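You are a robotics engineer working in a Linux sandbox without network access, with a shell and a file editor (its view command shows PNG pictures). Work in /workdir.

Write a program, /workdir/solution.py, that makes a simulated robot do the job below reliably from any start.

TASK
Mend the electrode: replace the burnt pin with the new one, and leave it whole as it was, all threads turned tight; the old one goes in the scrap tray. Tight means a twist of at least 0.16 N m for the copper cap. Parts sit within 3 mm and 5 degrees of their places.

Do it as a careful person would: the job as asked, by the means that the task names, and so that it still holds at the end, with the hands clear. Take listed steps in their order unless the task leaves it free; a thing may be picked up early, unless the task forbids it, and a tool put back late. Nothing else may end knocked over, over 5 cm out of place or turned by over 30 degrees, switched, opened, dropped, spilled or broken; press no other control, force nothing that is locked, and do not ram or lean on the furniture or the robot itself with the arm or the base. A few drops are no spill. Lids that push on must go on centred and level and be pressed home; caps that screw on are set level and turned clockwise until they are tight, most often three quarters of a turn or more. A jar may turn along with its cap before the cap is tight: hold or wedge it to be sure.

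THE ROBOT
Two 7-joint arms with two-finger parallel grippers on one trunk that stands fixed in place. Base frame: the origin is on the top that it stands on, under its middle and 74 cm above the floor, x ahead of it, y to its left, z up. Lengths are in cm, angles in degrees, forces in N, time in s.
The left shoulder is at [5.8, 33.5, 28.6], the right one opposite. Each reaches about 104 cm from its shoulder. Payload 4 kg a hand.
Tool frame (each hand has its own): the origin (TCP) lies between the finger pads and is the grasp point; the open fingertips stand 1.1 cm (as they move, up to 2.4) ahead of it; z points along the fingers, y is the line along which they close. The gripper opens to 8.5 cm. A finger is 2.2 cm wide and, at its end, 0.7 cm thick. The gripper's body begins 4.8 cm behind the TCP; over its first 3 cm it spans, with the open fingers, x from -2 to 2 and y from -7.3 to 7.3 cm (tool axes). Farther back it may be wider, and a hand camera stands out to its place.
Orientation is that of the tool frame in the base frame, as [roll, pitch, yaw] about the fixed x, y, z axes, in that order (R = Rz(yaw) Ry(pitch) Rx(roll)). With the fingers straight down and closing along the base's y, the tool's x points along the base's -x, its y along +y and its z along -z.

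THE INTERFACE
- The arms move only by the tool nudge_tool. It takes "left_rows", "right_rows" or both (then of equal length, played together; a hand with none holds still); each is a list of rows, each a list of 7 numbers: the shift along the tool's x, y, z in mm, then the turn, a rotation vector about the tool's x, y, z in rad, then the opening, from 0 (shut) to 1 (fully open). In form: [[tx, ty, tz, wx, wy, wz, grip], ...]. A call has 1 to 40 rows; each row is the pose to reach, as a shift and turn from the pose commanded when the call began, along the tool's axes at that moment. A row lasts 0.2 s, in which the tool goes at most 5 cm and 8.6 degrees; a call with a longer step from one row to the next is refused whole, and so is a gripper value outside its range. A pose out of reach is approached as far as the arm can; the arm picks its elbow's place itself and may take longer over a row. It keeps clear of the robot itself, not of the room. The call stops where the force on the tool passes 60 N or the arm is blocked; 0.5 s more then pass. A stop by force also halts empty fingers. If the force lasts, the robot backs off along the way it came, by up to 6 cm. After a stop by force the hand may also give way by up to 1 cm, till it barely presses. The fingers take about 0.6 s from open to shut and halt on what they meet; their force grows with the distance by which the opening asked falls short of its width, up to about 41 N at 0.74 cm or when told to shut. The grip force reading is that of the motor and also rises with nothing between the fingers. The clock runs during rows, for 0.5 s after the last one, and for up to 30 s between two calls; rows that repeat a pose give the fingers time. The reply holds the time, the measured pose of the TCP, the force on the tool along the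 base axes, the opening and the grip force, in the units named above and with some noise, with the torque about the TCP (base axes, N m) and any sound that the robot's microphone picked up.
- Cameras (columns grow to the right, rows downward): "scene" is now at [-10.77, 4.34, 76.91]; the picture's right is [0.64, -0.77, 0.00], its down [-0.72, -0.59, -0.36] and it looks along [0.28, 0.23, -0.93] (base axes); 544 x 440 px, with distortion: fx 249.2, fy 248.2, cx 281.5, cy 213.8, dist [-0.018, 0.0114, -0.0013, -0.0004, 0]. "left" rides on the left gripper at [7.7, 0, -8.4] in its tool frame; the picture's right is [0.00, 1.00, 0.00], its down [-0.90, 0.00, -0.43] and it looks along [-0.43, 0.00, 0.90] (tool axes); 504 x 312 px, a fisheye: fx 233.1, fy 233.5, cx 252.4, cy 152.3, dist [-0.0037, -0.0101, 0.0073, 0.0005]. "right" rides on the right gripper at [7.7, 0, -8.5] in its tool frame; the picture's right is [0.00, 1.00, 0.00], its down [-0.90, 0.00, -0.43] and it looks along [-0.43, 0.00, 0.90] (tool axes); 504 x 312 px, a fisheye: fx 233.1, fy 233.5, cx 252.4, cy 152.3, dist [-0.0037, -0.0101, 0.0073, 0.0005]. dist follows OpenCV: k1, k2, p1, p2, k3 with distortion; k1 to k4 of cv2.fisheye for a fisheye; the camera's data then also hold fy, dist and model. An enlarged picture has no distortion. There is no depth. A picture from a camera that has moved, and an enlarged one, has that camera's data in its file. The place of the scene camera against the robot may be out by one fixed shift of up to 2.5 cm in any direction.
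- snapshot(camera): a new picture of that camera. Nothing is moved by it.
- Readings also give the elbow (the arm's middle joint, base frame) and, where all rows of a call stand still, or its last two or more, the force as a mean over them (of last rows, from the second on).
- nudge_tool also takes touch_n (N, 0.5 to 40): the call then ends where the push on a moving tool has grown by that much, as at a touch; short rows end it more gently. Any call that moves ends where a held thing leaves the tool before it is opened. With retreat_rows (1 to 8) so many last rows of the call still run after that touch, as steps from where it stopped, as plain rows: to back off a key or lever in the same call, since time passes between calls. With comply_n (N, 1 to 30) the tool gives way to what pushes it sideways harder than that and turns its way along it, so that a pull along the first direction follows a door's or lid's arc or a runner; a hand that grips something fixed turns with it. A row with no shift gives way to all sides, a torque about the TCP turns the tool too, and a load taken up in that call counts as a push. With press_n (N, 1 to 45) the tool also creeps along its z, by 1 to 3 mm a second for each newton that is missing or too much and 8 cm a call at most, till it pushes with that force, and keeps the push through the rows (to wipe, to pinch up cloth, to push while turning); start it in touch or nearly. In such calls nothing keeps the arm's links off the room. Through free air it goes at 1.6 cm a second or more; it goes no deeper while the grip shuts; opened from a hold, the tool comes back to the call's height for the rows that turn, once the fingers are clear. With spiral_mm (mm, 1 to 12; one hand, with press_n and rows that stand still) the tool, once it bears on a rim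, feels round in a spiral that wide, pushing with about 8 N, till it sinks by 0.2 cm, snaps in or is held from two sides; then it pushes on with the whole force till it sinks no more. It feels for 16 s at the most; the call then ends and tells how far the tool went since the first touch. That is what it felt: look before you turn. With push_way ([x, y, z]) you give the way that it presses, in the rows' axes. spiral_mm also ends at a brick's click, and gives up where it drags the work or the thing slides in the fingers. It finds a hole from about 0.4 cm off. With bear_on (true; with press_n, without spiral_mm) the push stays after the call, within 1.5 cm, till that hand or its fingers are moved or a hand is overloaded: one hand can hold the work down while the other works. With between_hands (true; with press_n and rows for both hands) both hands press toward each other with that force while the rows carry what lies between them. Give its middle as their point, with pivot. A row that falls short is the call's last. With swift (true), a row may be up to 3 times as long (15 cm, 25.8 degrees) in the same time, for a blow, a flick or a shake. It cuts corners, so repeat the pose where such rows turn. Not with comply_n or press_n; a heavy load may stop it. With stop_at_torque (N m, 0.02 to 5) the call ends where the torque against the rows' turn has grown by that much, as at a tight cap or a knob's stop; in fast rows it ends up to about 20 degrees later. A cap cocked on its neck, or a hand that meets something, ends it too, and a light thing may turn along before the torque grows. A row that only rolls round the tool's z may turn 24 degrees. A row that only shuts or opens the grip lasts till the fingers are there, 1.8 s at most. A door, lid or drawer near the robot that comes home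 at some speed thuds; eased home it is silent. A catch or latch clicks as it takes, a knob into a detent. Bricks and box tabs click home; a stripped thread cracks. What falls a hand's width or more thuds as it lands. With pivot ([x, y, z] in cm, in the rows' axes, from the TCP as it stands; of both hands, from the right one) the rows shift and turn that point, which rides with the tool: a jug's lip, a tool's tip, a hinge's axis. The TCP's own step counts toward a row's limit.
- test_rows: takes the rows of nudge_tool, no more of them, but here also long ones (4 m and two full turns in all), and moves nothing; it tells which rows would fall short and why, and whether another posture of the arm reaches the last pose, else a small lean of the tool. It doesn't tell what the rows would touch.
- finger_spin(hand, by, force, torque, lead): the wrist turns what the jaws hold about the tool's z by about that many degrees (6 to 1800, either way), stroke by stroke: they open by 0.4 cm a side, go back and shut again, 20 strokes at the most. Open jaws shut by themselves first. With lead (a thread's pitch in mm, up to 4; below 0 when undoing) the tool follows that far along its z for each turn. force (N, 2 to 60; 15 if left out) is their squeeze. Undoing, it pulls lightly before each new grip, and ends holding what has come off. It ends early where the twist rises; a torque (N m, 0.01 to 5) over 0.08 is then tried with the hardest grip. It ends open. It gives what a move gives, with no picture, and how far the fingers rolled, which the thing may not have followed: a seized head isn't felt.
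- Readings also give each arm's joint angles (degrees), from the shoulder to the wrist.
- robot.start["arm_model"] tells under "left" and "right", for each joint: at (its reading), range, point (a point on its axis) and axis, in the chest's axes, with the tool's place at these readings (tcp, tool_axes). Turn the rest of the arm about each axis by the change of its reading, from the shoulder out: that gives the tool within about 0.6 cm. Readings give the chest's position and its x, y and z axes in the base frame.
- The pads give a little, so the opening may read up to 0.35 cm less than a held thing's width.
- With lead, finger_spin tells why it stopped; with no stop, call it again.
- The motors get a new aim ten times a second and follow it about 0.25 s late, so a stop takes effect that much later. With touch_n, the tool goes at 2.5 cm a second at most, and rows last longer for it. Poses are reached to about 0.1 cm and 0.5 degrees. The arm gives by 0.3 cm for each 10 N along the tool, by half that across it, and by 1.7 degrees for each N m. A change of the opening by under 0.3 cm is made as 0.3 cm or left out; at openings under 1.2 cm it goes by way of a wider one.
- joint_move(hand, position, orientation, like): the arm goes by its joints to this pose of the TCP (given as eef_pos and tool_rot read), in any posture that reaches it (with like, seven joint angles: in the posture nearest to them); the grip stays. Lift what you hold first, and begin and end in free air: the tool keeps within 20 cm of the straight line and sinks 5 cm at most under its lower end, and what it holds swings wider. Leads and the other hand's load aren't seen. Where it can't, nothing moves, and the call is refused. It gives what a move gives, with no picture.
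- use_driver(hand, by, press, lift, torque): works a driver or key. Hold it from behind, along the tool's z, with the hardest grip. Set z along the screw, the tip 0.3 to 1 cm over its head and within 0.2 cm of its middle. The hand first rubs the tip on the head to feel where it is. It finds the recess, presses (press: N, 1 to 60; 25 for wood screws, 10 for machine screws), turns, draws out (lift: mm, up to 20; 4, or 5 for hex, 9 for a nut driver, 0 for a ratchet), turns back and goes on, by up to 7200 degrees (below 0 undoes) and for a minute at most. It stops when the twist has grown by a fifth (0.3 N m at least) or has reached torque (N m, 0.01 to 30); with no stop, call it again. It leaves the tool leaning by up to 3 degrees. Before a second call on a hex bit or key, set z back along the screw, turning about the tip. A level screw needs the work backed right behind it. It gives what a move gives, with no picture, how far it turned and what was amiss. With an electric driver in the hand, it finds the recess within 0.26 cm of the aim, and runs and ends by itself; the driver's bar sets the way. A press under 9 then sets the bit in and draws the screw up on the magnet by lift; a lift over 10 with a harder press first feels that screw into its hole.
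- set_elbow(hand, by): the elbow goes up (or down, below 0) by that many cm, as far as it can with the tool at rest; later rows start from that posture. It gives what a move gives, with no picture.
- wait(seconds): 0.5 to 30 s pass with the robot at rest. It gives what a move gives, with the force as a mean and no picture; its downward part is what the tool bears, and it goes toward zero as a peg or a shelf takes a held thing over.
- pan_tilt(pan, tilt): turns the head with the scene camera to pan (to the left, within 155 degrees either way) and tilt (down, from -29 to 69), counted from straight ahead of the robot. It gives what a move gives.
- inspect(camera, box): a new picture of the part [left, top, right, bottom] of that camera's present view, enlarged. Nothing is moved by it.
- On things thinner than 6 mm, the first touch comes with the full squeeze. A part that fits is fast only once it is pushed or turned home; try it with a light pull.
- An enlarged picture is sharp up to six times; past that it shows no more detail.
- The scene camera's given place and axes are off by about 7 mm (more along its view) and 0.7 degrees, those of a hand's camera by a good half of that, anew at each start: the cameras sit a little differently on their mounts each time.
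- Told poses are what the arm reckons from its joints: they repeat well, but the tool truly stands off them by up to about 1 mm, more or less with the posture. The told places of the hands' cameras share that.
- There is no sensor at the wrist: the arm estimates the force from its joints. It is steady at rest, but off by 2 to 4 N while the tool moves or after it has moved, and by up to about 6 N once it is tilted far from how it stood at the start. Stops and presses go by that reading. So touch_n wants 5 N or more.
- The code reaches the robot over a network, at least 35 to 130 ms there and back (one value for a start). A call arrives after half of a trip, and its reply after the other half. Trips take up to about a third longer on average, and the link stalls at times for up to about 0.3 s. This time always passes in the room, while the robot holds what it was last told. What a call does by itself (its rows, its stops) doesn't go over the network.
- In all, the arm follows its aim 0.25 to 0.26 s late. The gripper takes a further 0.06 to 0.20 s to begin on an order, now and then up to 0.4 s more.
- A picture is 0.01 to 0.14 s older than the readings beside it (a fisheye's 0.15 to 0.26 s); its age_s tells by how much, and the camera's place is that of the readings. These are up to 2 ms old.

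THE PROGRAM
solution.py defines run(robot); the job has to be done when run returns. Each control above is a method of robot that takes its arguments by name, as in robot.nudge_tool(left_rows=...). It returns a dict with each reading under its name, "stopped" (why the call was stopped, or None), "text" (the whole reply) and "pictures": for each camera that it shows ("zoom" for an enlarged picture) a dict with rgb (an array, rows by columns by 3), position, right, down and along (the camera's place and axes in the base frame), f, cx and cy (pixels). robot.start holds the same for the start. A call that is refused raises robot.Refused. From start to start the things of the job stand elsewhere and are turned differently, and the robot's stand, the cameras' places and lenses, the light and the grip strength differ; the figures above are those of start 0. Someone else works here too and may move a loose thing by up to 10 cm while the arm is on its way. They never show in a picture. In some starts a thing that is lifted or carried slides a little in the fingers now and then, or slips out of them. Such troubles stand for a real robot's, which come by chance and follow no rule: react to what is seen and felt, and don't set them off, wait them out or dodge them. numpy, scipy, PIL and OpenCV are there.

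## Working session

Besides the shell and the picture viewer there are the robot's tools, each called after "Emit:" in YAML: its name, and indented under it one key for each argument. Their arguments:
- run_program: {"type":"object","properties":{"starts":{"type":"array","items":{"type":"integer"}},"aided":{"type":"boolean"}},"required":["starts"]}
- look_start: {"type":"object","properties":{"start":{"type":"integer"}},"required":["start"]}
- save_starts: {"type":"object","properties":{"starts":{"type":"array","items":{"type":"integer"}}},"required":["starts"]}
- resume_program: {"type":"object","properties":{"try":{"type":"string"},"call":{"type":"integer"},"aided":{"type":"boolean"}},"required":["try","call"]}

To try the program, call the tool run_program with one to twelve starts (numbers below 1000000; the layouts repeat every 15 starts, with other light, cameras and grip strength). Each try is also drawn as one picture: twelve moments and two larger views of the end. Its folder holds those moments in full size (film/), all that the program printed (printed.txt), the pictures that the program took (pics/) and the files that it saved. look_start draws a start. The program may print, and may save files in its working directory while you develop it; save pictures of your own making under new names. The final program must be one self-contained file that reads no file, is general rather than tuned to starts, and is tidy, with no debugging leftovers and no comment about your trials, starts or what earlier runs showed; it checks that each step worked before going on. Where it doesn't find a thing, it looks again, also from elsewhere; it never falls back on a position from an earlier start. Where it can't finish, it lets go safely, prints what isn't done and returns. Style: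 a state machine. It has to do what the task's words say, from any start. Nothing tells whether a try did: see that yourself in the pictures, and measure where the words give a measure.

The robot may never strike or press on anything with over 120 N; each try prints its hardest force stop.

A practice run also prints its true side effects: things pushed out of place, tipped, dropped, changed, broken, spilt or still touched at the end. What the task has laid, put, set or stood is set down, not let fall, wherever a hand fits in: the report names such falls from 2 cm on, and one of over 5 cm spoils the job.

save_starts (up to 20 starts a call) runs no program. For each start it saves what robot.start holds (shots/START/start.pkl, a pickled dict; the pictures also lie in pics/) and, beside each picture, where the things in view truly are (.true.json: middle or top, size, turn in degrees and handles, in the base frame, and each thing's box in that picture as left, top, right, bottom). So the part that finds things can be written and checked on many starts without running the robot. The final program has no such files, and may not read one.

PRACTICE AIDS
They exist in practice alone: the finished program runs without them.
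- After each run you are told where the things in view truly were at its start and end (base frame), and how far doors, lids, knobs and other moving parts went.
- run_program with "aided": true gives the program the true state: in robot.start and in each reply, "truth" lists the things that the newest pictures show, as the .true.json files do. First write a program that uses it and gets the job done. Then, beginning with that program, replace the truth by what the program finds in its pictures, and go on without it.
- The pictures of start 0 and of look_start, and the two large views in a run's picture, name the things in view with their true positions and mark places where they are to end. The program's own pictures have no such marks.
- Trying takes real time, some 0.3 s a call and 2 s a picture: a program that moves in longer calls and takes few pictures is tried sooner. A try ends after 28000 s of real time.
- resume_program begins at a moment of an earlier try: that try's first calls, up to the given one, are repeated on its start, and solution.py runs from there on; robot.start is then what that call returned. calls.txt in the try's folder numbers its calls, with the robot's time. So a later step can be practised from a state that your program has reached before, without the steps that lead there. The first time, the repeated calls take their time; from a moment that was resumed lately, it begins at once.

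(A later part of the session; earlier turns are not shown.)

Emit:
run_program:
  starts: [0,1,2,4,5,6,8,10,13,14]
  aided: true

```text
start 0: the program ran to its end; ended at 38 s after 27 calls; force stops 0; side effects: none; picture: runs/011_start0/film.png
truly, at the start (base frame, cm): pin middle [14.7, 25.6, 2.8], turned -63.0 degrees; copper cap middle [19.5, 23.0, 8.5], turned 90.0 degrees; burnt pin middle [19.5, 23.0, 9.1], turned 90.0 degrees; scrap top [20.5, 7.0, 0.4], turned 90.0 degrees; scrap tray middle [20.5, 7.0, 1.4], turned 90.0 degrees; pin stand middle [21.5, 38.0, 0.8], turned 90.0 degrees
truly, at the end (base frame, cm): pin middle [14.7, 25.6, 2.8], turned -63.0 degrees; copper cap middle [19.5, 23.0, 8.5], turned 90.0 degrees; burnt pin middle [19.5, 23.0, 9.1], turned 90.0 degrees; scrap top [20.5, 7.0, 0.4], turned 90.0 degrees; pin stand middle [21.5, 38.0, 0.8], turned 90.0 degrees; scrap tray middle [20.5, 7.0, 1.4], turned 90.0 degrees; electrode leaflet middle [-10.2, 28.2, 13.3], turned 89.0 degrees
joint_move t 8.6 p [38.04, 47.99, 34.02] rot [179.8, 0.0, 0.1] F [-0.5, -0.8, -0.6] T [0.11, -0.06, 0.04] w 8.51 gf 0.0 q [-32.4, 6.4, -8.0, 93.7, 0.7, 80.1, 24.2]
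joint_move t 18.5 p [28.03, -4.99, 28.02] rot [-179.9, 0.1, 0.2] F [-0.2, 0.8, -0.7] T [0.05, 0.1, -0.02] w 8.51 gf 0.0 q [49.5, 8.6, -2.2, 102.4, 0.2, 69.0, -51.6]
go t 19.4 p [28.03, -4.99, 28.0] rot [-179.9, 0.1, 0.2] F [-0.2, 0.6, -0.6] T [0.08, 0.1, -0.03] w 8.51 gf 0.0 q [49.5, 8.6, -2.2, 102.4, 0.2, 69.0, -51.6]
go t 21.8 p [23.54, 23.0, 23.86] rot [179.9, -0.2, -0.4] F [-0.4, 0.4, -0.8] T [0.18, 0.05, 0.07] w 8.51 gf 0.0 q [70.2, 41.4, -5.2, 58.6, 3.7, 80.1, -75.2]
go t 23.3 p [19.54, 22.98, 19.87] rot [-180.0, -0.2, -0.4] F [1.0, -0.1, -0.1] T [0.3, 0.29, 0.09] w 8.51 gf 0.0 q [73.7, 41.2, -5.3, 66.4, 3.9, 72.4, -79.3]
go t 24.8 p [19.55, 22.98, 14.87] rot [-180.0, -0.2, -0.4] F [1.1, 0.9, -0.2] T [0.07, 0.28, 0.04] w 8.51 gf 0.1 q [73.7, 43.9, -5.1, 71.0, 4.1, 65.2, -79.5]
go t 27.4 p [19.6, 22.94, 14.95] rot [179.8, -0.1, 59.7] F [0.3, 0.4, -0.9] T [0.13, 0.22, 0.06] w 8.51 gf 0.1 q [66.5, 45.3, -19.5, 70.7, 15.3, 66.4, -27.0]
go t 30.1 p [19.59, 22.99, 14.95] rot [179.8, 0.2, 119.8] F [0.0, 1.1, -1.0] T [0.09, 0.07, -0.08] w 8.51 gf 0.0 q [60.3, 48.2, -33.3, 70.1, 26.3, 69.1, 25.8]
go t 32.7 p [19.64, 22.98, 14.91] rot [179.9, 0.2, 179.9] F [0.8, 0.4, 0.6] T [-0.01, 0.17, -0.06] w 8.51 gf 0.0 q [54.5, 52.3, -47.5, 70.0, 37.7, 72.9, 78.9]
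go t 36.5 p [19.57, 22.99, 17.96] rot [179.9, -0.2, 59.7] F [1.1, -0.2, -0.5] T [0.31, 0.27, 0.03] w 8.51 gf 0.0 q [66.0, 43.8, -20.8, 68.1, 15.3, 70.6, -26.8]
go t 37.5 p [16.58, 24.62, 17.87] rot [179.9, -0.1, 59.8] F [0.7, 0.8, -0.6] T [0.09, 0.28, 0.03] w 8.51 gf 0.0 q [69.8, 45.2, -20.5, 65.4, 15.3, 71.9, -29.7]
   >> right hand out of reach, approached as far as the arm can: row 2 (row 2: the arm would meet the other arm; short by 2.0 cm and 0.0 degrees)

start 1: the program ran to its end; ended at 38 s after 27 calls; force stops 0; side effects: none; picture: runs/011_start1/film.png
truly, at the start (base frame, cm): pin middle [18.5, 1.3, 2.8], turned -58.0 degrees; copper cap middle [14.5, 8.0, 8.5], turned 90.0 degrees; burnt pin middle [14.5, 8.0, 9.1], turned 90.0 degrees; scrap top [15.5, -8.0, 0.4], turned 90.0 degrees; scrap tray middle [15.5, -8.0, 1.4], turned 90.0 degrees; pin stand middle [16.5, 23.0, 0.8], turned 90.0 degrees
truly, at the end (base frame, cm): pin middle [18.5, 1.3, 2.8], turned -58.0 degrees; copper cap middle [14.5, 8.0, 8.5], turned 90.0 degrees; burnt pin middle [14.5, 8.0, 9.1], turned 90.0 degrees; scrap top [15.5, -8.0, 0.4], turned 90.0 degrees; scrap tray middle [15.5, -8.0, 1.4], turned 90.0 degrees; pin stand middle [16.5, 23.0, 0.8], turned 90.0 degrees; electrode leaflet middle [-21.8, 4.2, 13.3], turned 99.0 degrees
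joint_move t 8.0 p [38.01, 48.02, 33.99] rot [179.8, 0.0, -0.2] F [-0.5, -0.6, 1.3] T [0.27, -0.19, 0.15] w 8.51 gf 0.1 q [-35.6, 6.4, -11.4, 93.7, 1.1, 80.0, 24.2]
joint_move t 18.3 p [28.07, -4.99, 28.02] rot [180.0, 0.1, -0.1] F [1.8, 0.1, 0.4] T [0.0, 0.3, 0.09] w 8.51 gf 0.0 q [49.6, 8.7, -2.3, 102.2, 0.3, 69.2, -52.0]
go t 19.3 p [28.06, -4.99, 28.01] rot [180.0, 0.1, -0.1] F [1.9, -0.1, 0.5] T [0.02, 0.32, 0.08] w 8.51 gf 0.0 q [49.6, 8.7, -2.3, 102.2, 0.3, 69.2, -52.0]
go t 21.0 p [18.4, 7.98, 23.93] rot [179.8, 0.1, -0.1] F [3.0, 2.0, 1.5] T [-0.34, 0.25, 0.02] w 8.51 gf 0.1 q [66.6, 20.4, -8.8, 94.6, 3.3, 65.4, -76.3]
go t 22.7 p [14.46, 7.94, 19.98] rot [179.9, 0.1, -0.1] F [0.1, 1.6, -0.3] T [-0.31, -0.03, 0.0] w 8.51 gf 0.1 q [71.0, 21.9, -9.6, 100.7, 4.1, 57.9, -82.3]
go t 24.3 p [14.42, 7.92, 14.93] rot [179.8, 0.1, -0.1] F [1.5, 0.6, 0.0] T [-0.11, 0.2, 0.17] w 8.51 gf 0.0 q [71.6, 26.1, -9.1, 105.2, 5.2, 49.3, -83.3]
go t 27.1 p [14.42, 7.96, 14.94] rot [179.8, -0.1, 60.1] F [2.3, 0.6, -0.3] T [-0.09, 0.25, 0.12] w 8.51 gf 0.0 q [61.0, 27.9, -24.5, 104.9, 14.9, 50.2, -32.5]
go t 29.9 p [14.42, 7.97, 14.91] rot [179.7, 0.0, 120.0] F [1.3, 0.8, 0.6] T [-0.27, 0.13, 0.0] w 8.51 gf 0.1 q [50.8, 31.6, -40.2, 104.7, 25.4, 52.7, 17.5]
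go t 32.7 p [14.46, 7.94, 14.91] rot [179.9, 0.0, -180.0] F [1.0, -0.2, 1.2] T [-0.02, 0.11, 0.11] w 8.51 gf 0.0 q [41.9, 37.8, -55.9, 104.3, 36.7, 58.0, 67.2]
go t 36.7 p [14.39, 7.98, 17.98] rot [179.9, -0.1, 60.0] F [0.0, 1.6, -0.4] T [-0.23, -0.06, -0.07] w 8.51 gf 0.1 q [60.2, 25.3, -25.3, 102.3, 12.9, 55.2, -30.8]
go t 38.1 p [18.44, 1.3, 17.95] rot [-180.0, -0.1, 60.1] F [1.6, 1.0, 0.3] T [-0.11, 0.24, -0.04] w 8.51 gf 0.0 q [49.8, 19.0, -25.7, 112.0, 10.5, 51.2, -20.8]

start 2: the program ran to its end; ended at 36 s after 27 calls; force stops 0; side effects: none; picture: runs/011_start2/film.png
truly, at the start (base frame, cm): pin middle [19.6, 3.3, 2.8], turned -126.0 degrees; copper cap middle [14.5, 8.0, 8.5], turned 90.0 degrees; burnt pin middle [14.5, 8.0, 9.1], turned 90.0 degrees; scrap top [15.5, -8.0, 0.4], turned 90.0 degrees; scrap tray middle [15.5, -8.0, 1.4], turned 90.0 degrees; pin stand middle [16.5, 23.0, 0.8], turned 90.0 degrees
truly, at the end (base frame, cm): pin middle [19.6, 3.3, 2.8], turned -126.0 degrees; copper cap middle [14.5, 8.0, 8.5], turned 90.0 degrees; burnt pin middle [14.5, 8.0, 9.1], turned 90.0 degrees; scrap top [15.5, -8.0, 0.4], turned 90.0 degrees; scrap tray middle [15.5, -8.0, 1.4], turned 90.0 degrees; pin stand middle [16.5, 23.0, 0.8], turned 90.0 degrees; electrode leaflet middle [-22.1, 11.3, 13.3], turned 84.0 degrees
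joint_move t 7.0 p [37.96, 47.98, 34.0] rot [180.0, 0.0, -0.2] F [-1.5, -0.3, -2.3] T [-0.08, -0.29, 0.08] w 8.52 gf 0.0 q [-33.9, 6.3, -9.6, 93.8, 1.0, 80.0, 24.4]
joint_move t 17.3 p [27.97, -5.01, 28.0] rot [179.9, -0.2, 0.2] F [-0.2, 0.0, -0.3] T [0.1, 0.0, 0.19] w 8.52 gf 0.1 q [46.9, 8.7, -5.8, 102.3, 1.2, 69.0, -52.8]
go t 18.2 p [27.98, -5.01, 28.0] rot [179.9, -0.2, 0.2] F [-0.1, 0.0, -0.4] T [0.1, 0.01, 0.19] w 8.52 gf 0.0 q [46.9, 8.7, -5.8, 102.3, 1.2, 69.0, -52.8]
go t 19.8 p [18.47, 8.05, 24.02] rot [-180.0, 0.2, 0.0] F [-0.8, 0.1, 0.5] T [0.13, 0.01, 0.1] w 8.52 gf 0.1 q [66.3, 20.4, -8.9, 94.5, 3.2, 65.4, -76.0]
go t 21.4 p [14.5, 8.09, 20.09] rot [-179.9, 0.2, 0.0] F [-0.4, 0.0, 0.6] T [0.07, 0.16, 0.08] w 8.52 gf 0.0 q [70.8, 21.8, -9.8, 100.6, 4.0, 57.9, -82.0]
go t 22.8 p [14.57, 8.1, 15.02] rot [-179.9, 0.2, -0.1] F [-0.6, -0.1, 1.7] T [0.09, -0.05, 0.03] w 8.52 gf 0.0 q [71.2, 26.1, -9.2, 105.0, 5.0, 49.3, -82.8]
go t 25.5 p [14.55, 8.06, 15.07] rot [180.0, 0.1, 59.6] F [-0.4, -0.4, 0.0] T [0.2, -0.07, 0.12] w 8.52 gf 0.0 q [60.7, 28.0, -24.5, 104.5, 14.5, 50.7, -32.3]
go t 28.1 p [14.48, 8.07, 15.06] rot [-179.9, -0.1, 119.8] F [-0.2, -0.3, 0.3] T [0.13, 0.0, 0.09] w 8.52 gf 0.1 q [50.4, 31.7, -40.4, 104.2, 25.0, 53.2, 18.0]
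go t 30.9 p [14.53, 8.05, 15.04] rot [179.8, -0.2, 179.7] F [0.2, -0.1, 0.0] T [0.04, 0.11, -0.03] w 8.52 gf 0.1 q [41.7, 37.7, -56.0, 104.1, 36.5, 58.1, 67.3]
go t 34.7 p [14.53, 8.11, 18.02] rot [-179.9, -0.2, 59.9] F [-0.1, -0.6, -0.2] T [0.21, -0.06, -0.23] w 8.52 gf 0.1 q [59.9, 25.3, -25.4, 102.2, 12.8, 55.1, -30.6]
go t 36.0 p [19.59, 3.33, 18.04] rot [-179.9, -0.2, 60.0] F [-0.5, 0.4, 0.6] T [0.01, -0.05, -0.12] w 8.52 gf 0.0 q [50.1, 21.5, -25.3, 108.0, 11.2, 52.7, -20.7]

start 4: the program ran to its end; ended at 41 s after 27 calls; force stops 0; side effects: none; picture: runs/011_start4/film.png
truly, at the start (base frame, cm): pin middle [22.0, 20.7, 2.8], turned -50.0 degrees; copper cap middle [14.5, 18.0, 8.5], turned 90.0 degrees; burnt pin middle [14.5, 18.0, 9.1], turned 90.0 degrees; scrap top [15.5, 2.0, 0.4], turned 90.0 degrees; scrap tray middle [15.5, 2.0, 1.4], turned 90.0 degrees; pin stand middle [16.5, 33.0, 0.8], turned 90.0 degrees
truly, at the end (base frame, cm): pin middle [22.0, 20.7, 2.8], turned -50.0 degrees; copper cap middle [14.5, 18.0, 8.5], turned 90.0 degrees; burnt pin middle [14.5, 18.0, 9.1], turned 90.0 degrees; scrap top [15.5, 2.0, 0.4], turned 90.0 degrees; pin stand middle [16.5, 33.0, 0.8], turned 90.0 degrees; scrap tray middle [15.5, 2.0, 1.4], turned 90.0 degrees; electrode leaflet middle [-15.8, 26.8, 13.3], turned 85.0 degrees
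joint_move t 9.4 p [38.02, 48.0, 34.01] rot [-180.0, 0.1, 0.1] F [1.6, 0.4, 0.5] T [-0.03, 0.33, -0.21] w 8.53 gf 0.0 q [-34.6, 6.5, -10.5, 93.6, 1.2, 80.1, 23.9]
joint_move t 19.4 p [28.05, -4.99, 27.99] rot [-179.9, 0.1, 0.0] F [0.3, -0.2, 0.1] T [0.09, 0.1, -0.01] w 8.53 gf 0.1 q [51.4, 8.6, -0.1, 102.4, -0.2, 69.0, -51.4]
go t 20.4 p [28.05, -4.99, 28.0] rot [-179.9, 0.1, 0.0] F [0.2, -0.2, 0.2] T [0.08, 0.09, -0.01] w 8.53 gf 0.0 q [51.4, 8.6, -0.1, 102.4, -0.2, 69.1, -51.4]
go t 22.5 p [18.41, 17.99, 23.93] rot [179.8, 0.0, 0.0] F [-0.6, -0.5, -0.4] T [0.09, 0.04, 0.03] w 8.53 gf 0.1 q [72.0, 32.7, -7.3, 74.5, 4.1, 73.2, -79.4]
go t 24.4 p [14.47, 17.96, 19.93] rot [179.8, 0.0, 0.0] F [0.8, 0.5, 1.0] T [0.02, 0.21, 0.07] w 8.53 gf 0.1 q [76.0, 33.6, -7.5, 80.7, 4.5, 66.1, -84.0]
go t 26.0 p [14.48, 18.0, 14.94] rot [179.8, 0.0, 0.0] F [0.6, 0.0, -0.9] T [-0.02, 0.19, 0.06] w 8.53 gf 0.0 q [76.1, 36.9, -7.1, 85.0, 5.0, 58.7, -84.4]
go t 29.0 p [14.48, 17.96, 14.93] rot [179.6, -0.1, 60.0] F [0.6, 0.9, -0.7] T [-0.03, 0.14, -0.08] w 8.53 gf 0.1 q [67.5, 38.6, -22.1, 84.8, 16.2, 59.8, -33.5]
go t 31.8 p [14.49, 18.0, 14.92] rot [179.8, 0.0, 119.9] F [1.0, -1.3, -2.1] T [0.29, 0.14, 0.05] w 8.53 gf 0.0 q [59.4, 42.0, -37.0, 84.6, 27.2, 62.5, 17.9]
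go t 34.7 p [14.45, 17.97, 14.94] rot [-179.9, 0.2, 180.0] F [0.2, 1.5, -0.3] T [-0.31, 0.1, 0.02] w 8.53 gf 0.0 q [52.6, 47.4, -52.3, 84.1, 39.2, 67.9, 69.1]
go t 38.9 p [14.46, 17.97, 17.99] rot [-179.9, 0.1, 59.9] F [0.1, -0.1, -0.1] T [-0.03, 0.2, -0.03] w 8.53 gf 0.1 q [67.0, 36.6, -22.8, 82.3, 14.7, 64.1, -32.2]
go t 40.3 p [21.98, 20.65, 17.93] rot [179.9, 0.1, 59.9] F [-0.2, -0.3, -0.2] T [0.02, 0.01, 0.02] w 8.53 gf 0.0 q [61.4, 42.1, -23.0, 71.9, 16.4, 69.2, -24.9]

start 5: the program ran to its end; ended at 41 s after 27 calls; force stops 0; side effects: none; picture: runs/011_start5/film.png
truly, at the start (base frame, cm): pin middle [14.4, 17.8, 2.8], turned -66.0 degrees; copper cap middle [19.5, 23.0, 8.5], turned 90.0 degrees; burnt pin middle [19.5, 23.0, 9.1], turned 90.0 degrees; scrap top [20.5, 7.0, 0.4], turned 90.0 degrees; pin stand middle [21.5, 38.0, 0.8], turned 90.0 degrees; scrap tray middle [20.5, 7.0, 1.4], turned 90.0 degrees
truly, at the end (base frame, cm): pin middle [14.4, 17.8, 2.8], turned -66.0 degrees; copper cap middle [19.5, 23.0, 8.5], turned 90.0 degrees; burnt pin middle [19.5, 23.0, 9.1], turned 90.0 degrees; scrap top [20.5, 7.0, 0.4], turned 90.0 degrees; scrap tray middle [20.5, 7.0, 1.4], turned 90.0 degrees; pin stand middle [21.5, 38.0, 0.8], turned 90.0 degrees; electrode leaflet middle [-15.6, 32.9, 13.3], turned 76.0 degrees
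joint_move t 9.4 p [38.04, 48.01, 34.0] rot [179.9, 0.2, 0.2] F [2.6, -1.3, -0.6] T [0.27, 0.2, 0.11] w 8.51 gf 0.1 q [-33.5, 6.5, -9.3, 93.6, 1.0, 80.2, 23.9]
joint_move t 19.4 p [28.02, -5.05, 27.94] rot [-179.8, 0.1, 0.2] F [0.0, 0.9, 0.9] T [0.1, 0.02, 0.02] w 8.51 gf 0.0 q [52.2, 8.4, 0.9, 102.6, -0.4, 68.8, -51.0]
go t 20.4 p [28.0, -4.98, 28.0] rot [-179.8, 0.1, 0.2] F [-0.1, -0.1, 1.5] T [0.32, 0.04, 0.02] w 8.51 gf 0.0 q [52.2, 8.5, 0.9, 102.5, -0.4, 68.9, -51.0]
go t 23.0 p [23.55, 23.08, 23.96] rot [179.8, -0.1, -0.3] F [-0.5, -1.4, 1.6] T [0.45, -0.11, 0.07] w 8.51 gf 0.0 q [70.0, 41.7, -5.7, 58.0, 3.9, 80.7, -75.2]
go t 24.9 p [19.6, 23.02, 19.94] rot [179.8, -0.1, -0.4] F [-0.9, 0.5, 1.4] T [0.17, -0.04, -0.06] w 8.51 gf 0.1 q [73.4, 41.5, -5.7, 65.9, 4.1, 73.0, -79.3]
go t 26.7 p [19.6, 23.04, 14.95] rot [179.8, 0.0, -0.4] F [-0.8, 0.1, 1.4] T [0.07, -0.06, 0.08] w 8.51 gf 0.0 q [73.5, 44.2, -5.5, 70.4, 4.3, 65.9, -79.6]
go t 29.6 p [19.61, 23.0, 14.93] rot [179.8, 0.2, 59.8] F [-0.2, -0.4, 1.9] T [0.29, 0.06, 0.02] w 8.51 gf 0.1 q [66.4, 45.7, -19.8, 70.1, 15.4, 67.0, -26.9]
go t 32.6 p [19.57, 23.01, 14.89] rot [180.0, 0.2, 119.8] F [-0.2, -0.2, 0.4] T [0.18, -0.05, 0.08] w 8.51 gf 0.2 q [60.1, 48.4, -33.6, 69.9, 26.4, 69.2, 25.9]
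go t 35.5 p [19.55, 23.06, 14.92] rot [-179.8, 0.3, 179.8] F [-0.5, -0.3, 0.3] T [0.31, -0.02, 0.11] w 8.51 gf 0.0 q [55.2, 52.1, -46.4, 69.6, 37.0, 73.0, 79.3]
go t 39.6 p [19.65, 23.04, 17.97] rot [179.9, 0.2, 59.8] F [-0.8, -1.0, 1.1] T [0.24, -0.03, -0.02] w 8.51 gf 0.0 q [66.3, 44.1, -20.2, 67.3, 14.7, 71.3, -26.2]
go t 41.0 p [14.49, 17.83, 17.93] rot [179.9, 0.2, 59.9] F [-1.4, -0.1, 0.9] T [0.13, -0.18, -0.07] w 8.51 gf 0.1 q [67.9, 36.4, -21.2, 82.4, 13.8, 64.1, -31.6]

start 6: the program ran to its end; ended at 39 s after 27 calls; force stops 0; side effects: none; picture: runs/011_start6/film.png
truly, at the start (base frame, cm): pin middle [8.8, 20.4, 2.8], turned 164.0 degrees; copper cap middle [14.5, 18.0, 8.5], turned 90.0 degrees; burnt pin middle [14.5, 18.0, 9.1], turned 90.0 degrees; scrap top [15.5, 2.0, 0.4], turned 90.0 degrees; scrap tray middle [15.5, 2.0, 1.4], turned 90.0 degrees; pin stand middle [16.5, 33.0, 0.8], turned 90.0 degrees
truly, at the end (base frame, cm): pin middle [8.8, 20.4, 2.8], turned 164.0 degrees; copper cap middle [14.5, 18.0, 8.5], turned 90.0 degrees; burnt pin middle [14.5, 18.0, 9.1], turned 90.0 degrees; scrap top [15.5, 2.0, 0.4], turned 90.0 degrees; pin stand middle [16.5, 33.0, 0.8], turned 90.0 degrees; scrap tray middle [15.5, 2.0, 1.4], turned 90.0 degrees; electrode leaflet middle [-14.4, 29.2, 13.3], turned 100.0 degrees
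joint_move t 9.7 p [38.01, 47.98, 34.02] rot [179.8, -0.1, 0.2] F [0.3, 2.6, 0.7] T [-0.32, 0.06, -0.12] w 8.53 gf 0.1 q [-33.4, 6.3, -8.9, 93.8, 0.7, 80.0, 24.3]
joint_move t 19.6 p [27.99, -5.0, 28.0] rot [179.9, 0.0, 0.3] F [-0.1, 0.9, -0.7] T [-0.04, 0.04, -0.1] w 8.53 gf 0.1 q [49.4, 8.7, -2.6, 102.3, 0.5, 69.1, -51.9]
go t 20.6 p [28.0, -5.0, 27.99] rot [179.9, 0.0, 0.3] F [-0.1, 0.9, -0.8] T [-0.04, 0.05, -0.1] w 8.53 gf 0.1 q [49.4, 8.7, -2.7, 102.3, 0.5, 69.1, -51.9]
go t 22.7 p [18.64, 18.07, 23.98] rot [179.9, 0.0, -0.4] F [-0.6, -0.5, -0.6] T [-0.05, -0.03, -0.03] w 8.53 gf 0.1 q [71.6, 32.8, -7.7, 74.3, 4.3, 73.2, -79.7]
go t 24.2 p [14.64, 18.11, 20.03] rot [-180.0, 0.0, -0.4] F [0.3, -0.9, -0.4] T [-0.03, 0.29, -0.19] w 8.53 gf 0.1 q [75.6, 33.7, -7.8, 80.4, 4.7, 66.2, -84.5]
go t 25.7 p [14.66, 18.11, 15.04] rot [-180.0, 0.0, -0.4] F [0.4, 1.0, -0.6] T [-0.4, 0.13, -0.02] w 8.53 gf 0.1 q [75.8, 36.9, -7.4, 84.8, 5.2, 58.7, -84.9]
go t 28.3 p [14.62, 18.09, 15.06] rot [-180.0, 0.1, 59.8] F [1.0, -0.7, -0.8] T [-0.07, 0.36, -0.15] w 8.53 gf 0.0 q [66.9, 38.8, -22.7, 84.3, 16.1, 60.2, -33.4]
go t 31.0 p [14.62, 18.08, 15.03] rot [179.8, 0.1, 119.7] F [0.4, 0.3, -0.6] T [-0.13, 0.24, 0.01] w 8.53 gf 0.1 q [59.2, 42.2, -37.4, 84.1, 27.4, 63.0, 17.7]
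go t 33.6 p [14.64, 18.11, 15.01] rot [179.7, 0.0, 179.9] F [0.7, 0.1, -0.6] T [-0.05, 0.3, 0.01] w 8.53 gf 0.0 q [52.1, 47.5, -52.7, 84.1, 39.4, 67.8, 69.2]
go t 37.5 p [14.62, 18.07, 18.06] rot [-179.8, -0.1, 59.9] F [0.0, -0.5, -1.2] T [0.01, 0.09, -0.1] w 8.53 gf 0.0 q [66.6, 36.6, -23.1, 82.1, 14.9, 64.1, -32.2]
go t 38.4 p [10.14, 19.98, 17.99] rot [180.0, 0.0, 59.6] F [1.8, -0.2, 0.1] T [-0.01, 0.36, 0.02] w 8.53 gf 0.1 q [72.6, 38.3, -22.6, 78.9, 15.2, 65.7, -37.5]
   >> right hand out of reach, approached as far as the arm can: row 2 (row 2: the arm would meet the other arm; short by 1.3 cm and 0.0 degrees)

start 8: the program ran to its end; ended at 39 s after 27 calls; force stops 0; side effects: none; picture: runs/011_start8/film.png
truly, at the start (base frame, cm): pin middle [9.3, 17.4, 2.8], turned 62.0 degrees; copper cap middle [14.5, 18.0, 8.5], turned 90.0 degrees; burnt pin middle [14.5, 18.0, 9.1], turned 90.0 degrees; scrap top [15.5, 2.0, 0.4], turned 90.0 degrees; scrap tray middle [15.5, 2.0, 1.4], turned 90.0 degrees
truly, at the end (base frame, cm): pin middle [9.3, 17.4, 2.8], turned 62.0 degrees; copper cap middle [14.5, 18.0, 8.5], turned 90.0 degrees; burnt pin middle [14.5, 18.0, 9.1], turned 90.0 degrees; scrap top [15.5, 2.0, 0.4], turned 90.0 degrees; scrap tray middle [15.5, 2.0, 1.4], turned 90.0 degrees; pin stand middle [16.5, 33.0, 0.8], turned 90.0 degrees; electrode leaflet middle [-15.7, 28.9, 13.3], turned 100.0 degrees
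joint_move t 9.2 p [37.98, 47.97, 34.02] rot [180.0, 0.0, 0.1] F [-0.8, 0.4, -0.5] T [-0.23, -0.02, -0.02] w 8.51 gf 0.0 q [-32.8, 6.3, -8.5, 93.8, 1.0, 80.0, 24.1]
joint_move t 19.2 p [28.02, -4.98, 28.0] rot [-179.9, 0.1, 0.1] F [0.6, 2.3, 1.6] T [-0.45, -0.08, -0.05] w 8.51 gf 0.1 q [50.2, 8.6, -1.6, 102.3, 0.2, 69.1, -51.7]
go t 20.2 p [28.02, -4.98, 27.99] rot [180.0, 0.1, 0.1] F [0.5, 2.2, 1.6] T [-0.46, -0.09, -0.05] w 8.51 gf 0.0 q [50.2, 8.6, -1.6, 102.3, 0.2, 69.1, -51.7]
go t 22.2 p [18.5, 18.0, 23.9] rot [179.8, 0.0, 0.0] F [-0.8, 0.3, 2.0] T [-0.22, -0.3, 0.08] w 8.51 gf 0.0 q [72.1, 32.7, -7.0, 74.6, 3.9, 73.1, -79.1]
go t 23.9 p [14.56, 17.98, 19.92] rot [-180.0, 0.0, 0.0] F [-0.2, 1.6, 1.4] T [-0.34, -0.12, -0.04] w 8.51 gf 0.0 q [76.0, 33.6, -7.2, 80.8, 4.3, 65.9, -83.8]
go t 25.4 p [14.56, 17.96, 14.91] rot [179.9, 0.1, 0.0] F [-0.2, 1.1, 0.5] T [-0.29, -0.18, -0.09] w 8.51 gf 0.1 q [76.2, 36.8, -6.8, 85.2, 4.7, 58.4, -84.1]
go t 28.1 p [14.52, 17.99, 14.92] rot [179.8, -0.1, 59.7] F [0.0, 0.7, 0.8] T [-0.19, 0.0, -0.04] w 8.51 gf 0.0 q [67.6, 38.6, -21.8, 84.8, 15.8, 59.6, -33.4]
go t 30.9 p [14.59, 17.99, 14.92] rot [-180.0, -0.1, 119.8] F [-0.5, 0.8, 1.0] T [-0.27, -0.27, 0.14] w 8.51 gf 0.1 q [58.6, 42.4, -38.3, 84.5, 28.0, 62.8, 17.4]
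go t 33.6 p [14.6, 18.0, 14.93] rot [-179.9, 0.0, 179.8] F [-0.9, 1.0, 1.5] T [-0.3, -0.3, 0.11] w 8.51 gf 0.2 q [52.4, 47.5, -52.1, 83.9, 38.9, 67.9, 69.4]
go t 37.6 p [14.52, 18.0, 17.94] rot [-180.0, -0.1, 60.1] F [-0.1, -0.1, 0.0] T [-0.08, -0.09, 0.07] w 8.51 gf 0.1 q [66.4, 36.8, -23.8, 82.3, 15.6, 64.1, -32.7]
go t 39.0 p [9.32, 17.43, 17.89] rot [-180.0, -0.1, 60.2] F [0.2, 1.2, 1.5] T [-0.33, -0.14, -0.03] w 8.51 gf 0.1 q [71.6, 35.4, -24.0, 84.9, 15.4, 62.9, -38.5]

start 10: the program ran to its end; ended at 39 s after 27 calls; force stops 0; side effects: none; picture: runs/011_start10/film.png
truly, at the start (base frame, cm): pin middle [24.2, 19.8, 2.8], turned -9.0 degrees; copper cap middle [19.5, 23.0, 8.5], turned 90.0 degrees; burnt pin middle [19.5, 23.0, 9.1], turned 90.0 degrees; scrap top [20.5, 7.0, 0.4], turned 90.0 degrees; scrap tray middle [20.5, 7.0, 1.4], turned 90.0 degrees; pin stand middle [21.5, 38.0, 0.8], turned 90.0 degrees
truly, at the end (base frame, cm): pin middle [24.2, 19.8, 2.8], turned -9.0 degrees; copper cap middle [19.5, 23.0, 8.5], turned 90.0 degrees; burnt pin middle [19.5, 23.0, 9.1], turned 90.0 degrees; scrap top [20.5, 7.0, 0.4], turned 90.0 degrees; scrap tray middle [20.5, 7.0, 1.4], turned 90.0 degrees; pin stand middle [21.5, 38.0, 0.8], turned 90.0 degrees; electrode leaflet middle [-12.2, 28.2, 13.3], turned 84.0 degrees
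joint_move t 8.9 p [38.02, 48.02, 34.0] rot [179.9, 0.1, -0.1] F [-0.6, -0.8, -0.5] T [0.06, -0.15, 0.12] w 8.51 gf 0.0 q [-34.9, 6.5, -10.7, 93.7, 1.2, 80.1, 24.1]
joint_move t 19.0 p [27.99, -5.0, 28.02] rot [-179.7, -0.1, 0.0] F [-1.3, -0.3, -1.6] T [0.03, -0.19, 0.04] w 8.51 gf 0.1 q [51.1, 8.3, -0.5, 102.6, 0.0, 68.8, -51.7]
go t 19.9 p [27.99, -4.99, 28.0] rot [-179.8, -0.1, 0.0] F [-1.4, -0.4, -1.4] T [0.04, -0.2, 0.04] w 8.51 gf 0.0 q [51.1, 8.4, -0.5, 102.6, 0.0, 68.8, -51.7]
go t 22.3 p [23.48, 22.91, 23.82] rot [179.8, -0.2, 0.0] F [-0.2, -0.6, -0.2] T [0.18, -0.1, -0.03] w 8.51 gf 0.0 q [70.8, 41.3, -4.1, 58.8, 3.0, 80.1, -74.4]
go t 23.8 p [19.53, 22.92, 19.87] rot [179.8, 0.0, -0.1] F [-0.1, 1.1, 0.1] T [-0.15, -0.11, -0.06] w 8.51 gf 0.1 q [74.2, 41.3, -4.3, 66.2, 3.0, 72.8, -78.4]
go t 25.3 p [19.46, 22.92, 14.83] rot [179.7, 0.0, -0.1] F [0.7, -0.3, -0.3] T [-0.04, 0.06, 0.16] w 8.51 gf 0.0 q [74.3, 44.0, -4.1, 70.9, 3.2, 65.5, -78.6]
go t 27.9 p [19.44, 22.9, 14.86] rot [179.7, 0.2, 59.9] F [-1.8, 1.3, -0.3] T [-0.14, -0.13, -0.16] w 8.51 gf 0.0 q [66.3, 45.6, -20.1, 70.4, 15.7, 66.9, -27.2]
go t 30.6 p [19.44, 22.94, 14.8] rot [-179.7, 0.3, 120.0] F [0.9, 0.4, 0.9] T [0.13, -0.06, 0.12] w 8.51 gf 0.1 q [60.0, 48.6, -34.0, 69.8, 26.6, 69.6, 25.9]
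go t 33.3 p [19.46, 22.92, 14.81] rot [-179.7, 0.0, -180.0] F [0.7, -0.4, 0.6] T [0.04, 0.16, -0.18] w 8.51 gf 0.0 q [54.9, 52.2, -46.8, 69.8, 37.1, 73.0, 79.4]
go t 37.2 p [19.46, 22.98, 17.87] rot [-179.9, 0.3, 60.0] F [-1.0, -0.5, 0.0] T [-0.08, -0.29, -0.23] w 8.51 gf 0.1 q [66.2, 44.0, -20.3, 67.7, 14.6, 71.0, -26.0]
go t 38.5 p [24.2, 19.8, 17.88] rot [-179.9, 0.2, 60.1] F [-1.0, 1.2, -1.0] T [-0.18, -0.08, -0.07] w 8.51 gf 0.0 q [60.0, 41.7, -20.6, 72.3, 14.3, 68.7, -20.9]

start 13: the program ran to its end; ended at 39 s after 27 calls; force stops 0; side effects: none; picture: runs/011_start13/film.png
truly, at the start (base frame, cm): pin middle [2.7, 10.7, 2.8], turned -106.0 degrees; copper cap middle [14.5, -2.0, 8.5], turned 90.0 degrees; burnt pin middle [14.5, -2.0, 9.1], turned 90.0 degrees; scrap top [15.5, -18.0, 0.4], turned 90.0 degrees; scrap tray middle [15.5, -18.0, 1.4], turned 90.0 degrees; pin stand middle [16.5, 13.0, 0.8], turned 90.0 degrees
truly, at the end (base frame, cm): pin middle [2.7, 10.7, 2.8], turned -106.0 degrees; copper cap middle [14.5, -2.0, 8.5], turned 90.0 degrees; burnt pin middle [14.5, -2.0, 9.1], turned 90.0 degrees; scrap top [15.5, -18.0, 0.4], turned 90.0 degrees; pin stand middle [16.5, 13.0, 0.8], turned 90.0 degrees; electrode leaflet middle [-20.5, 3.2, 13.3], turned 101.0 degrees; scrap tray middle [15.5, -18.0, 1.4], turned 90.0 degrees; welded offcut middle [19.5, -66.0, 1.1], turned 96.0 degrees
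joint_move t 7.8 p [37.98, -48.02, 33.95] rot [179.9, 0.0, 0.0] F [0.4, -2.1, -0.6] T [0.29, 0.09, 0.14] w 8.52 gf 0.0 q [-34.0, 6.3, -9.9, 93.9, 1.2, 79.8, 24.0]
joint_move t 18.1 p [28.02, 5.04, 28.04] rot [-179.9, -0.2, -0.3] F [1.3, 2.2, 0.8] T [-0.42, 0.26, 0.0] w 8.52 gf 0.0 q [47.3, 8.7, -5.1, 102.3, 1.0, 69.1, -52.5]
go t 19.1 p [28.03, 5.04, 28.03] rot [-179.9, -0.2, -0.3] F [1.2, 2.1, 0.7] T [-0.4, 0.23, 0.0] w 8.52 gf 0.1 q [47.3, 8.7, -5.1, 102.3, 1.0, 69.1, -52.5]
go t 20.6 p [18.51, -2.14, 24.02] rot [179.9, 0.3, 0.2] F [-0.3, 4.3, -0.4] T [-0.71, -0.05, -0.05] w 8.52 gf 0.2 q [60.5, 13.6, -11.7, 104.3, 2.8, 62.4, -73.4]
go t 22.4 p [14.49, -2.1, 20.04] rot [179.9, 0.3, 0.2] F [0.5, 1.8, 1.5] T [-0.27, 0.03, -0.04] w 8.52 gf 0.0 q [67.2, 15.0, -10.8, 110.8, 3.0, 54.4, -79.6]
go t 24.0 p [14.52, -2.09, 15.02] rot [179.9, 0.3, 0.2] F [-1.0, 0.8, -2.0] T [-0.21, -0.2, 0.04] w 8.52 gf 0.0 q [67.8, 19.9, -10.3, 115.5, 4.5, 44.9, -80.9]
go t 26.9 p [14.51, -2.14, 14.98] rot [179.7, 0.1, -59.6] F [-0.5, 2.0, -0.2] T [-0.32, -0.13, -0.04] w 8.52 gf 0.1 q [56.6, 21.7, -25.0, 115.1, 12.2, 45.6, -29.0]
go t 29.7 p [14.46, -2.18, 15.02] rot [179.9, -0.2, -119.8] F [-0.2, 1.5, 1.8] T [-0.3, -0.13, 0.06] w 8.52 gf 0.0 q [45.6, 25.1, -40.6, 114.7, 21.6, 47.7, 21.4]
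go t 32.6 p [14.43, -2.14, 15.02] rot [-179.9, -0.3, -179.7] F [0.5, 2.6, 1.5] T [-0.43, -0.04, 0.03] w 8.52 gf 0.1 q [35.5, 31.1, -57.0, 114.5, 32.9, 52.1, 69.7]
go t 36.6 p [14.49, -2.13, 18.06] rot [179.7, -0.1, -59.7] F [1.5, 2.0, 1.4] T [-0.34, 0.14, -0.04] w 8.52 gf 0.1 q [54.6, 18.7, -27.3, 112.5, 10.5, 51.1, -27.5]
go t 38.4 p [2.6, 10.55, 18.05] rot [179.7, -0.1, -59.8] F [0.5, 2.1, -0.1] T [-0.34, 0.02, -0.09] w 8.52 gf 0.0 q [61.8, 0.9, -36.1, 132.9, 0.5, 46.2, -38.5]

start 14: the program ran to its end; ended at 36 s after 27 calls; force stops 0; side effects: none; picture: runs/011_start14/film.png
truly, at the start (base frame, cm): pin middle [23.7, 1.1, 2.8], turned 21.0 degrees; copper cap middle [14.5, 3.0, 8.5], turned 90.0 degrees; burnt pin middle [14.5, 3.0, 9.1], turned 90.0 degrees; scrap top [15.5, -13.0, 0.4], turned 90.0 degrees; scrap tray middle [15.5, -13.0, 1.4], turned 90.0 degrees; pin stand middle [16.5, 18.0, 0.8], turned 90.0 degrees
truly, at the end (base frame, cm): pin middle [23.7, 1.1, 2.8], turned 21.0 degrees; copper cap middle [14.5, 3.0, 8.5], turned 90.0 degrees; burnt pin middle [14.5, 3.0, 9.1], turned 90.0 degrees; scrap top [15.5, -13.0, 0.4], turned 90.0 degrees; scrap tray middle [15.5, -13.0, 1.4], turned 90.0 degrees; pin stand middle [16.5, 18.0, 0.8], turned 90.0 degrees; welded offcut middle [19.5, -61.0, 1.1], turned 96.0 degrees; electrode leaflet middle [-19.0, -1.5, 13.3], turned 94.0 degrees; red puck middle [11.5, -61.0, 1.0], turned 90.0 degrees
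joint_move t 6.5 p [37.96, -48.01, 34.0] rot [179.8, 0.1, 0.1] F [-0.5, -0.7, 0.4] T [0.09, -0.05, -0.05] w 8.51 gf 0.0 q [-37.8, 6.5, -14.3, 93.7, 1.9, 80.0, 23.4]
joint_move t 17.4 p [27.98, 5.05, 28.01] rot [180.0, 0.1, 0.0] F [0.1, -1.5, 0.0] T [0.3, -0.11, 0.29] w 8.51 gf 0.1 q [42.1, 9.0, -11.0, 102.1, 1.8, 69.1, -53.6]
go t 18.4 p [27.99, 5.04, 28.03] rot [180.0, 0.1, 0.0] F [0.1, -1.4, 0.0] T [0.29, -0.1, 0.3] w 8.51 gf 0.2 q [42.1, 8.9, -11.0, 102.1, 1.8, 69.1, -53.6]
go t 19.7 p [18.5, 2.96, 23.96] rot [-180.0, 0.0, 0.0] F [1.0, 0.2, 2.7] T [0.06, 0.14, 0.31] w 8.51 gf 0.0 q [52.0, 7.8, -17.1, 111.9, 2.7, 60.7, -70.3]
go t 21.2 p [14.53, 2.95, 19.93] rot [-180.0, 0.0, 0.0] F [0.0, -0.5, 0.1] T [0.13, 0.09, 0.15] w 8.51 gf 0.0 q [56.8, 9.8, -19.5, 118.6, 4.1, 52.3, -78.6]
go t 22.6 p [14.49, 3.02, 14.95] rot [-180.0, 0.0, 0.0] F [1.0, -1.4, 0.7] T [0.22, 0.27, 0.17] w 8.51 gf 0.0 q [58.5, 15.4, -18.7, 123.7, 7.3, 42.0, -82.0]
go t 25.3 p [14.54, 2.93, 14.97] rot [-179.9, 0.0, -60.0] F [-0.1, -1.7, 1.0] T [0.18, 0.07, 0.04] w 8.51 gf 0.0 q [47.6, 17.3, -32.3, 123.2, 13.6, 42.9, -28.8]
go t 27.9 p [14.54, 2.95, 14.95] rot [-179.8, -0.1, -119.8] F [-0.4, -2.2, 1.8] T [0.31, 0.0, 0.01] w 8.51 gf 0.1 q [36.2, 20.8, -47.5, 123.1, 22.0, 44.5, 21.9]
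go t 30.5 p [14.53, 2.94, 14.94] rot [-180.0, 0.1, 179.7] F [0.9, -0.4, 1.8] T [-0.13, 0.14, 0.34] w 8.51 gf 0.2 q [25.6, 28.8, -65.6, 122.6, 34.9, 50.2, 67.9]
go t 34.4 p [14.52, 2.94, 17.96] rot [-179.9, 0.1, -59.9] F [0.9, -0.9, 0.5] T [0.11, 0.24, -0.02] w 8.51 gf 0.1 q [43.7, 14.1, -36.1, 120.1, 11.0, 49.1, -26.3]
go t 35.9 p [23.76, 1.05, 18.01] rot [-179.9, 0.2, -60.0] F [-0.5, 0.1, -0.7] T [-0.14, -0.01, 0.22] w 8.51 gf 0.1 q [35.9, 20.3, -32.2, 111.4, 13.6, 52.2, -14.9]
```

```bash
cd /workdir; ls runs/011_start0; cat > dev/data.py <<'EOF'
import pickle,glob,numpy as np
from PIL import Image, ImageDraw
def load(run):
    out=[]
    for f in sorted(glob.glob(f'/workdir/runs/{run}/shots_*.pkl')): out+=pickle.load(open(f,'rb'))
    return out
def sheet(ims,cols=5,size=None,out='/tmp/m.png',labels=None):
    ims=[Image.fromarray(np.ascontiguousarray(i).astype(np.uint8)) for i in ims]
    if size: ims=[i.resize((size,int(i.height*size/i.width)),Image.LANCZOS) for i in ims]
    w=max(i.width for i in ims); h=max(i.height for i in ims); rows=(len(ims)+cols-1)//cols
    W=Image.new('RGB',(w*min(cols,len(ims)),h*rows)); d=ImageDraw.Draw(W)
    for k,i in enumerate(ims):
        W.paste(i,((k%cols)*w,(k//cols)*h))
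        if labels: d.text(((k%cols)*w+3,(k//cols)*h+3),str(labels[k]),fill=(255,255,0))
    W.save(out)
S11=[0,1,2,4,5,6,8,10,13,14]
EOF
cd dev; python3 - <<'EOF'
from data import *
ims=[];lab=[]
for s in S11:
    sh=load(f'011_start{s}')
    e=[p for p in sh if p['tag']=='e']; p=[p for p in sh if p['tag']=='p']
    ims+=[e[2]['rgb'],p[0]['rgb']]; lab+=[s,s]
sheet(ims,cols=6,size=260,labels=lab)
EOF
```

```text
calls.txt
film
film.png
pics
printed.txt
shots_right.pkl
solution.py
```

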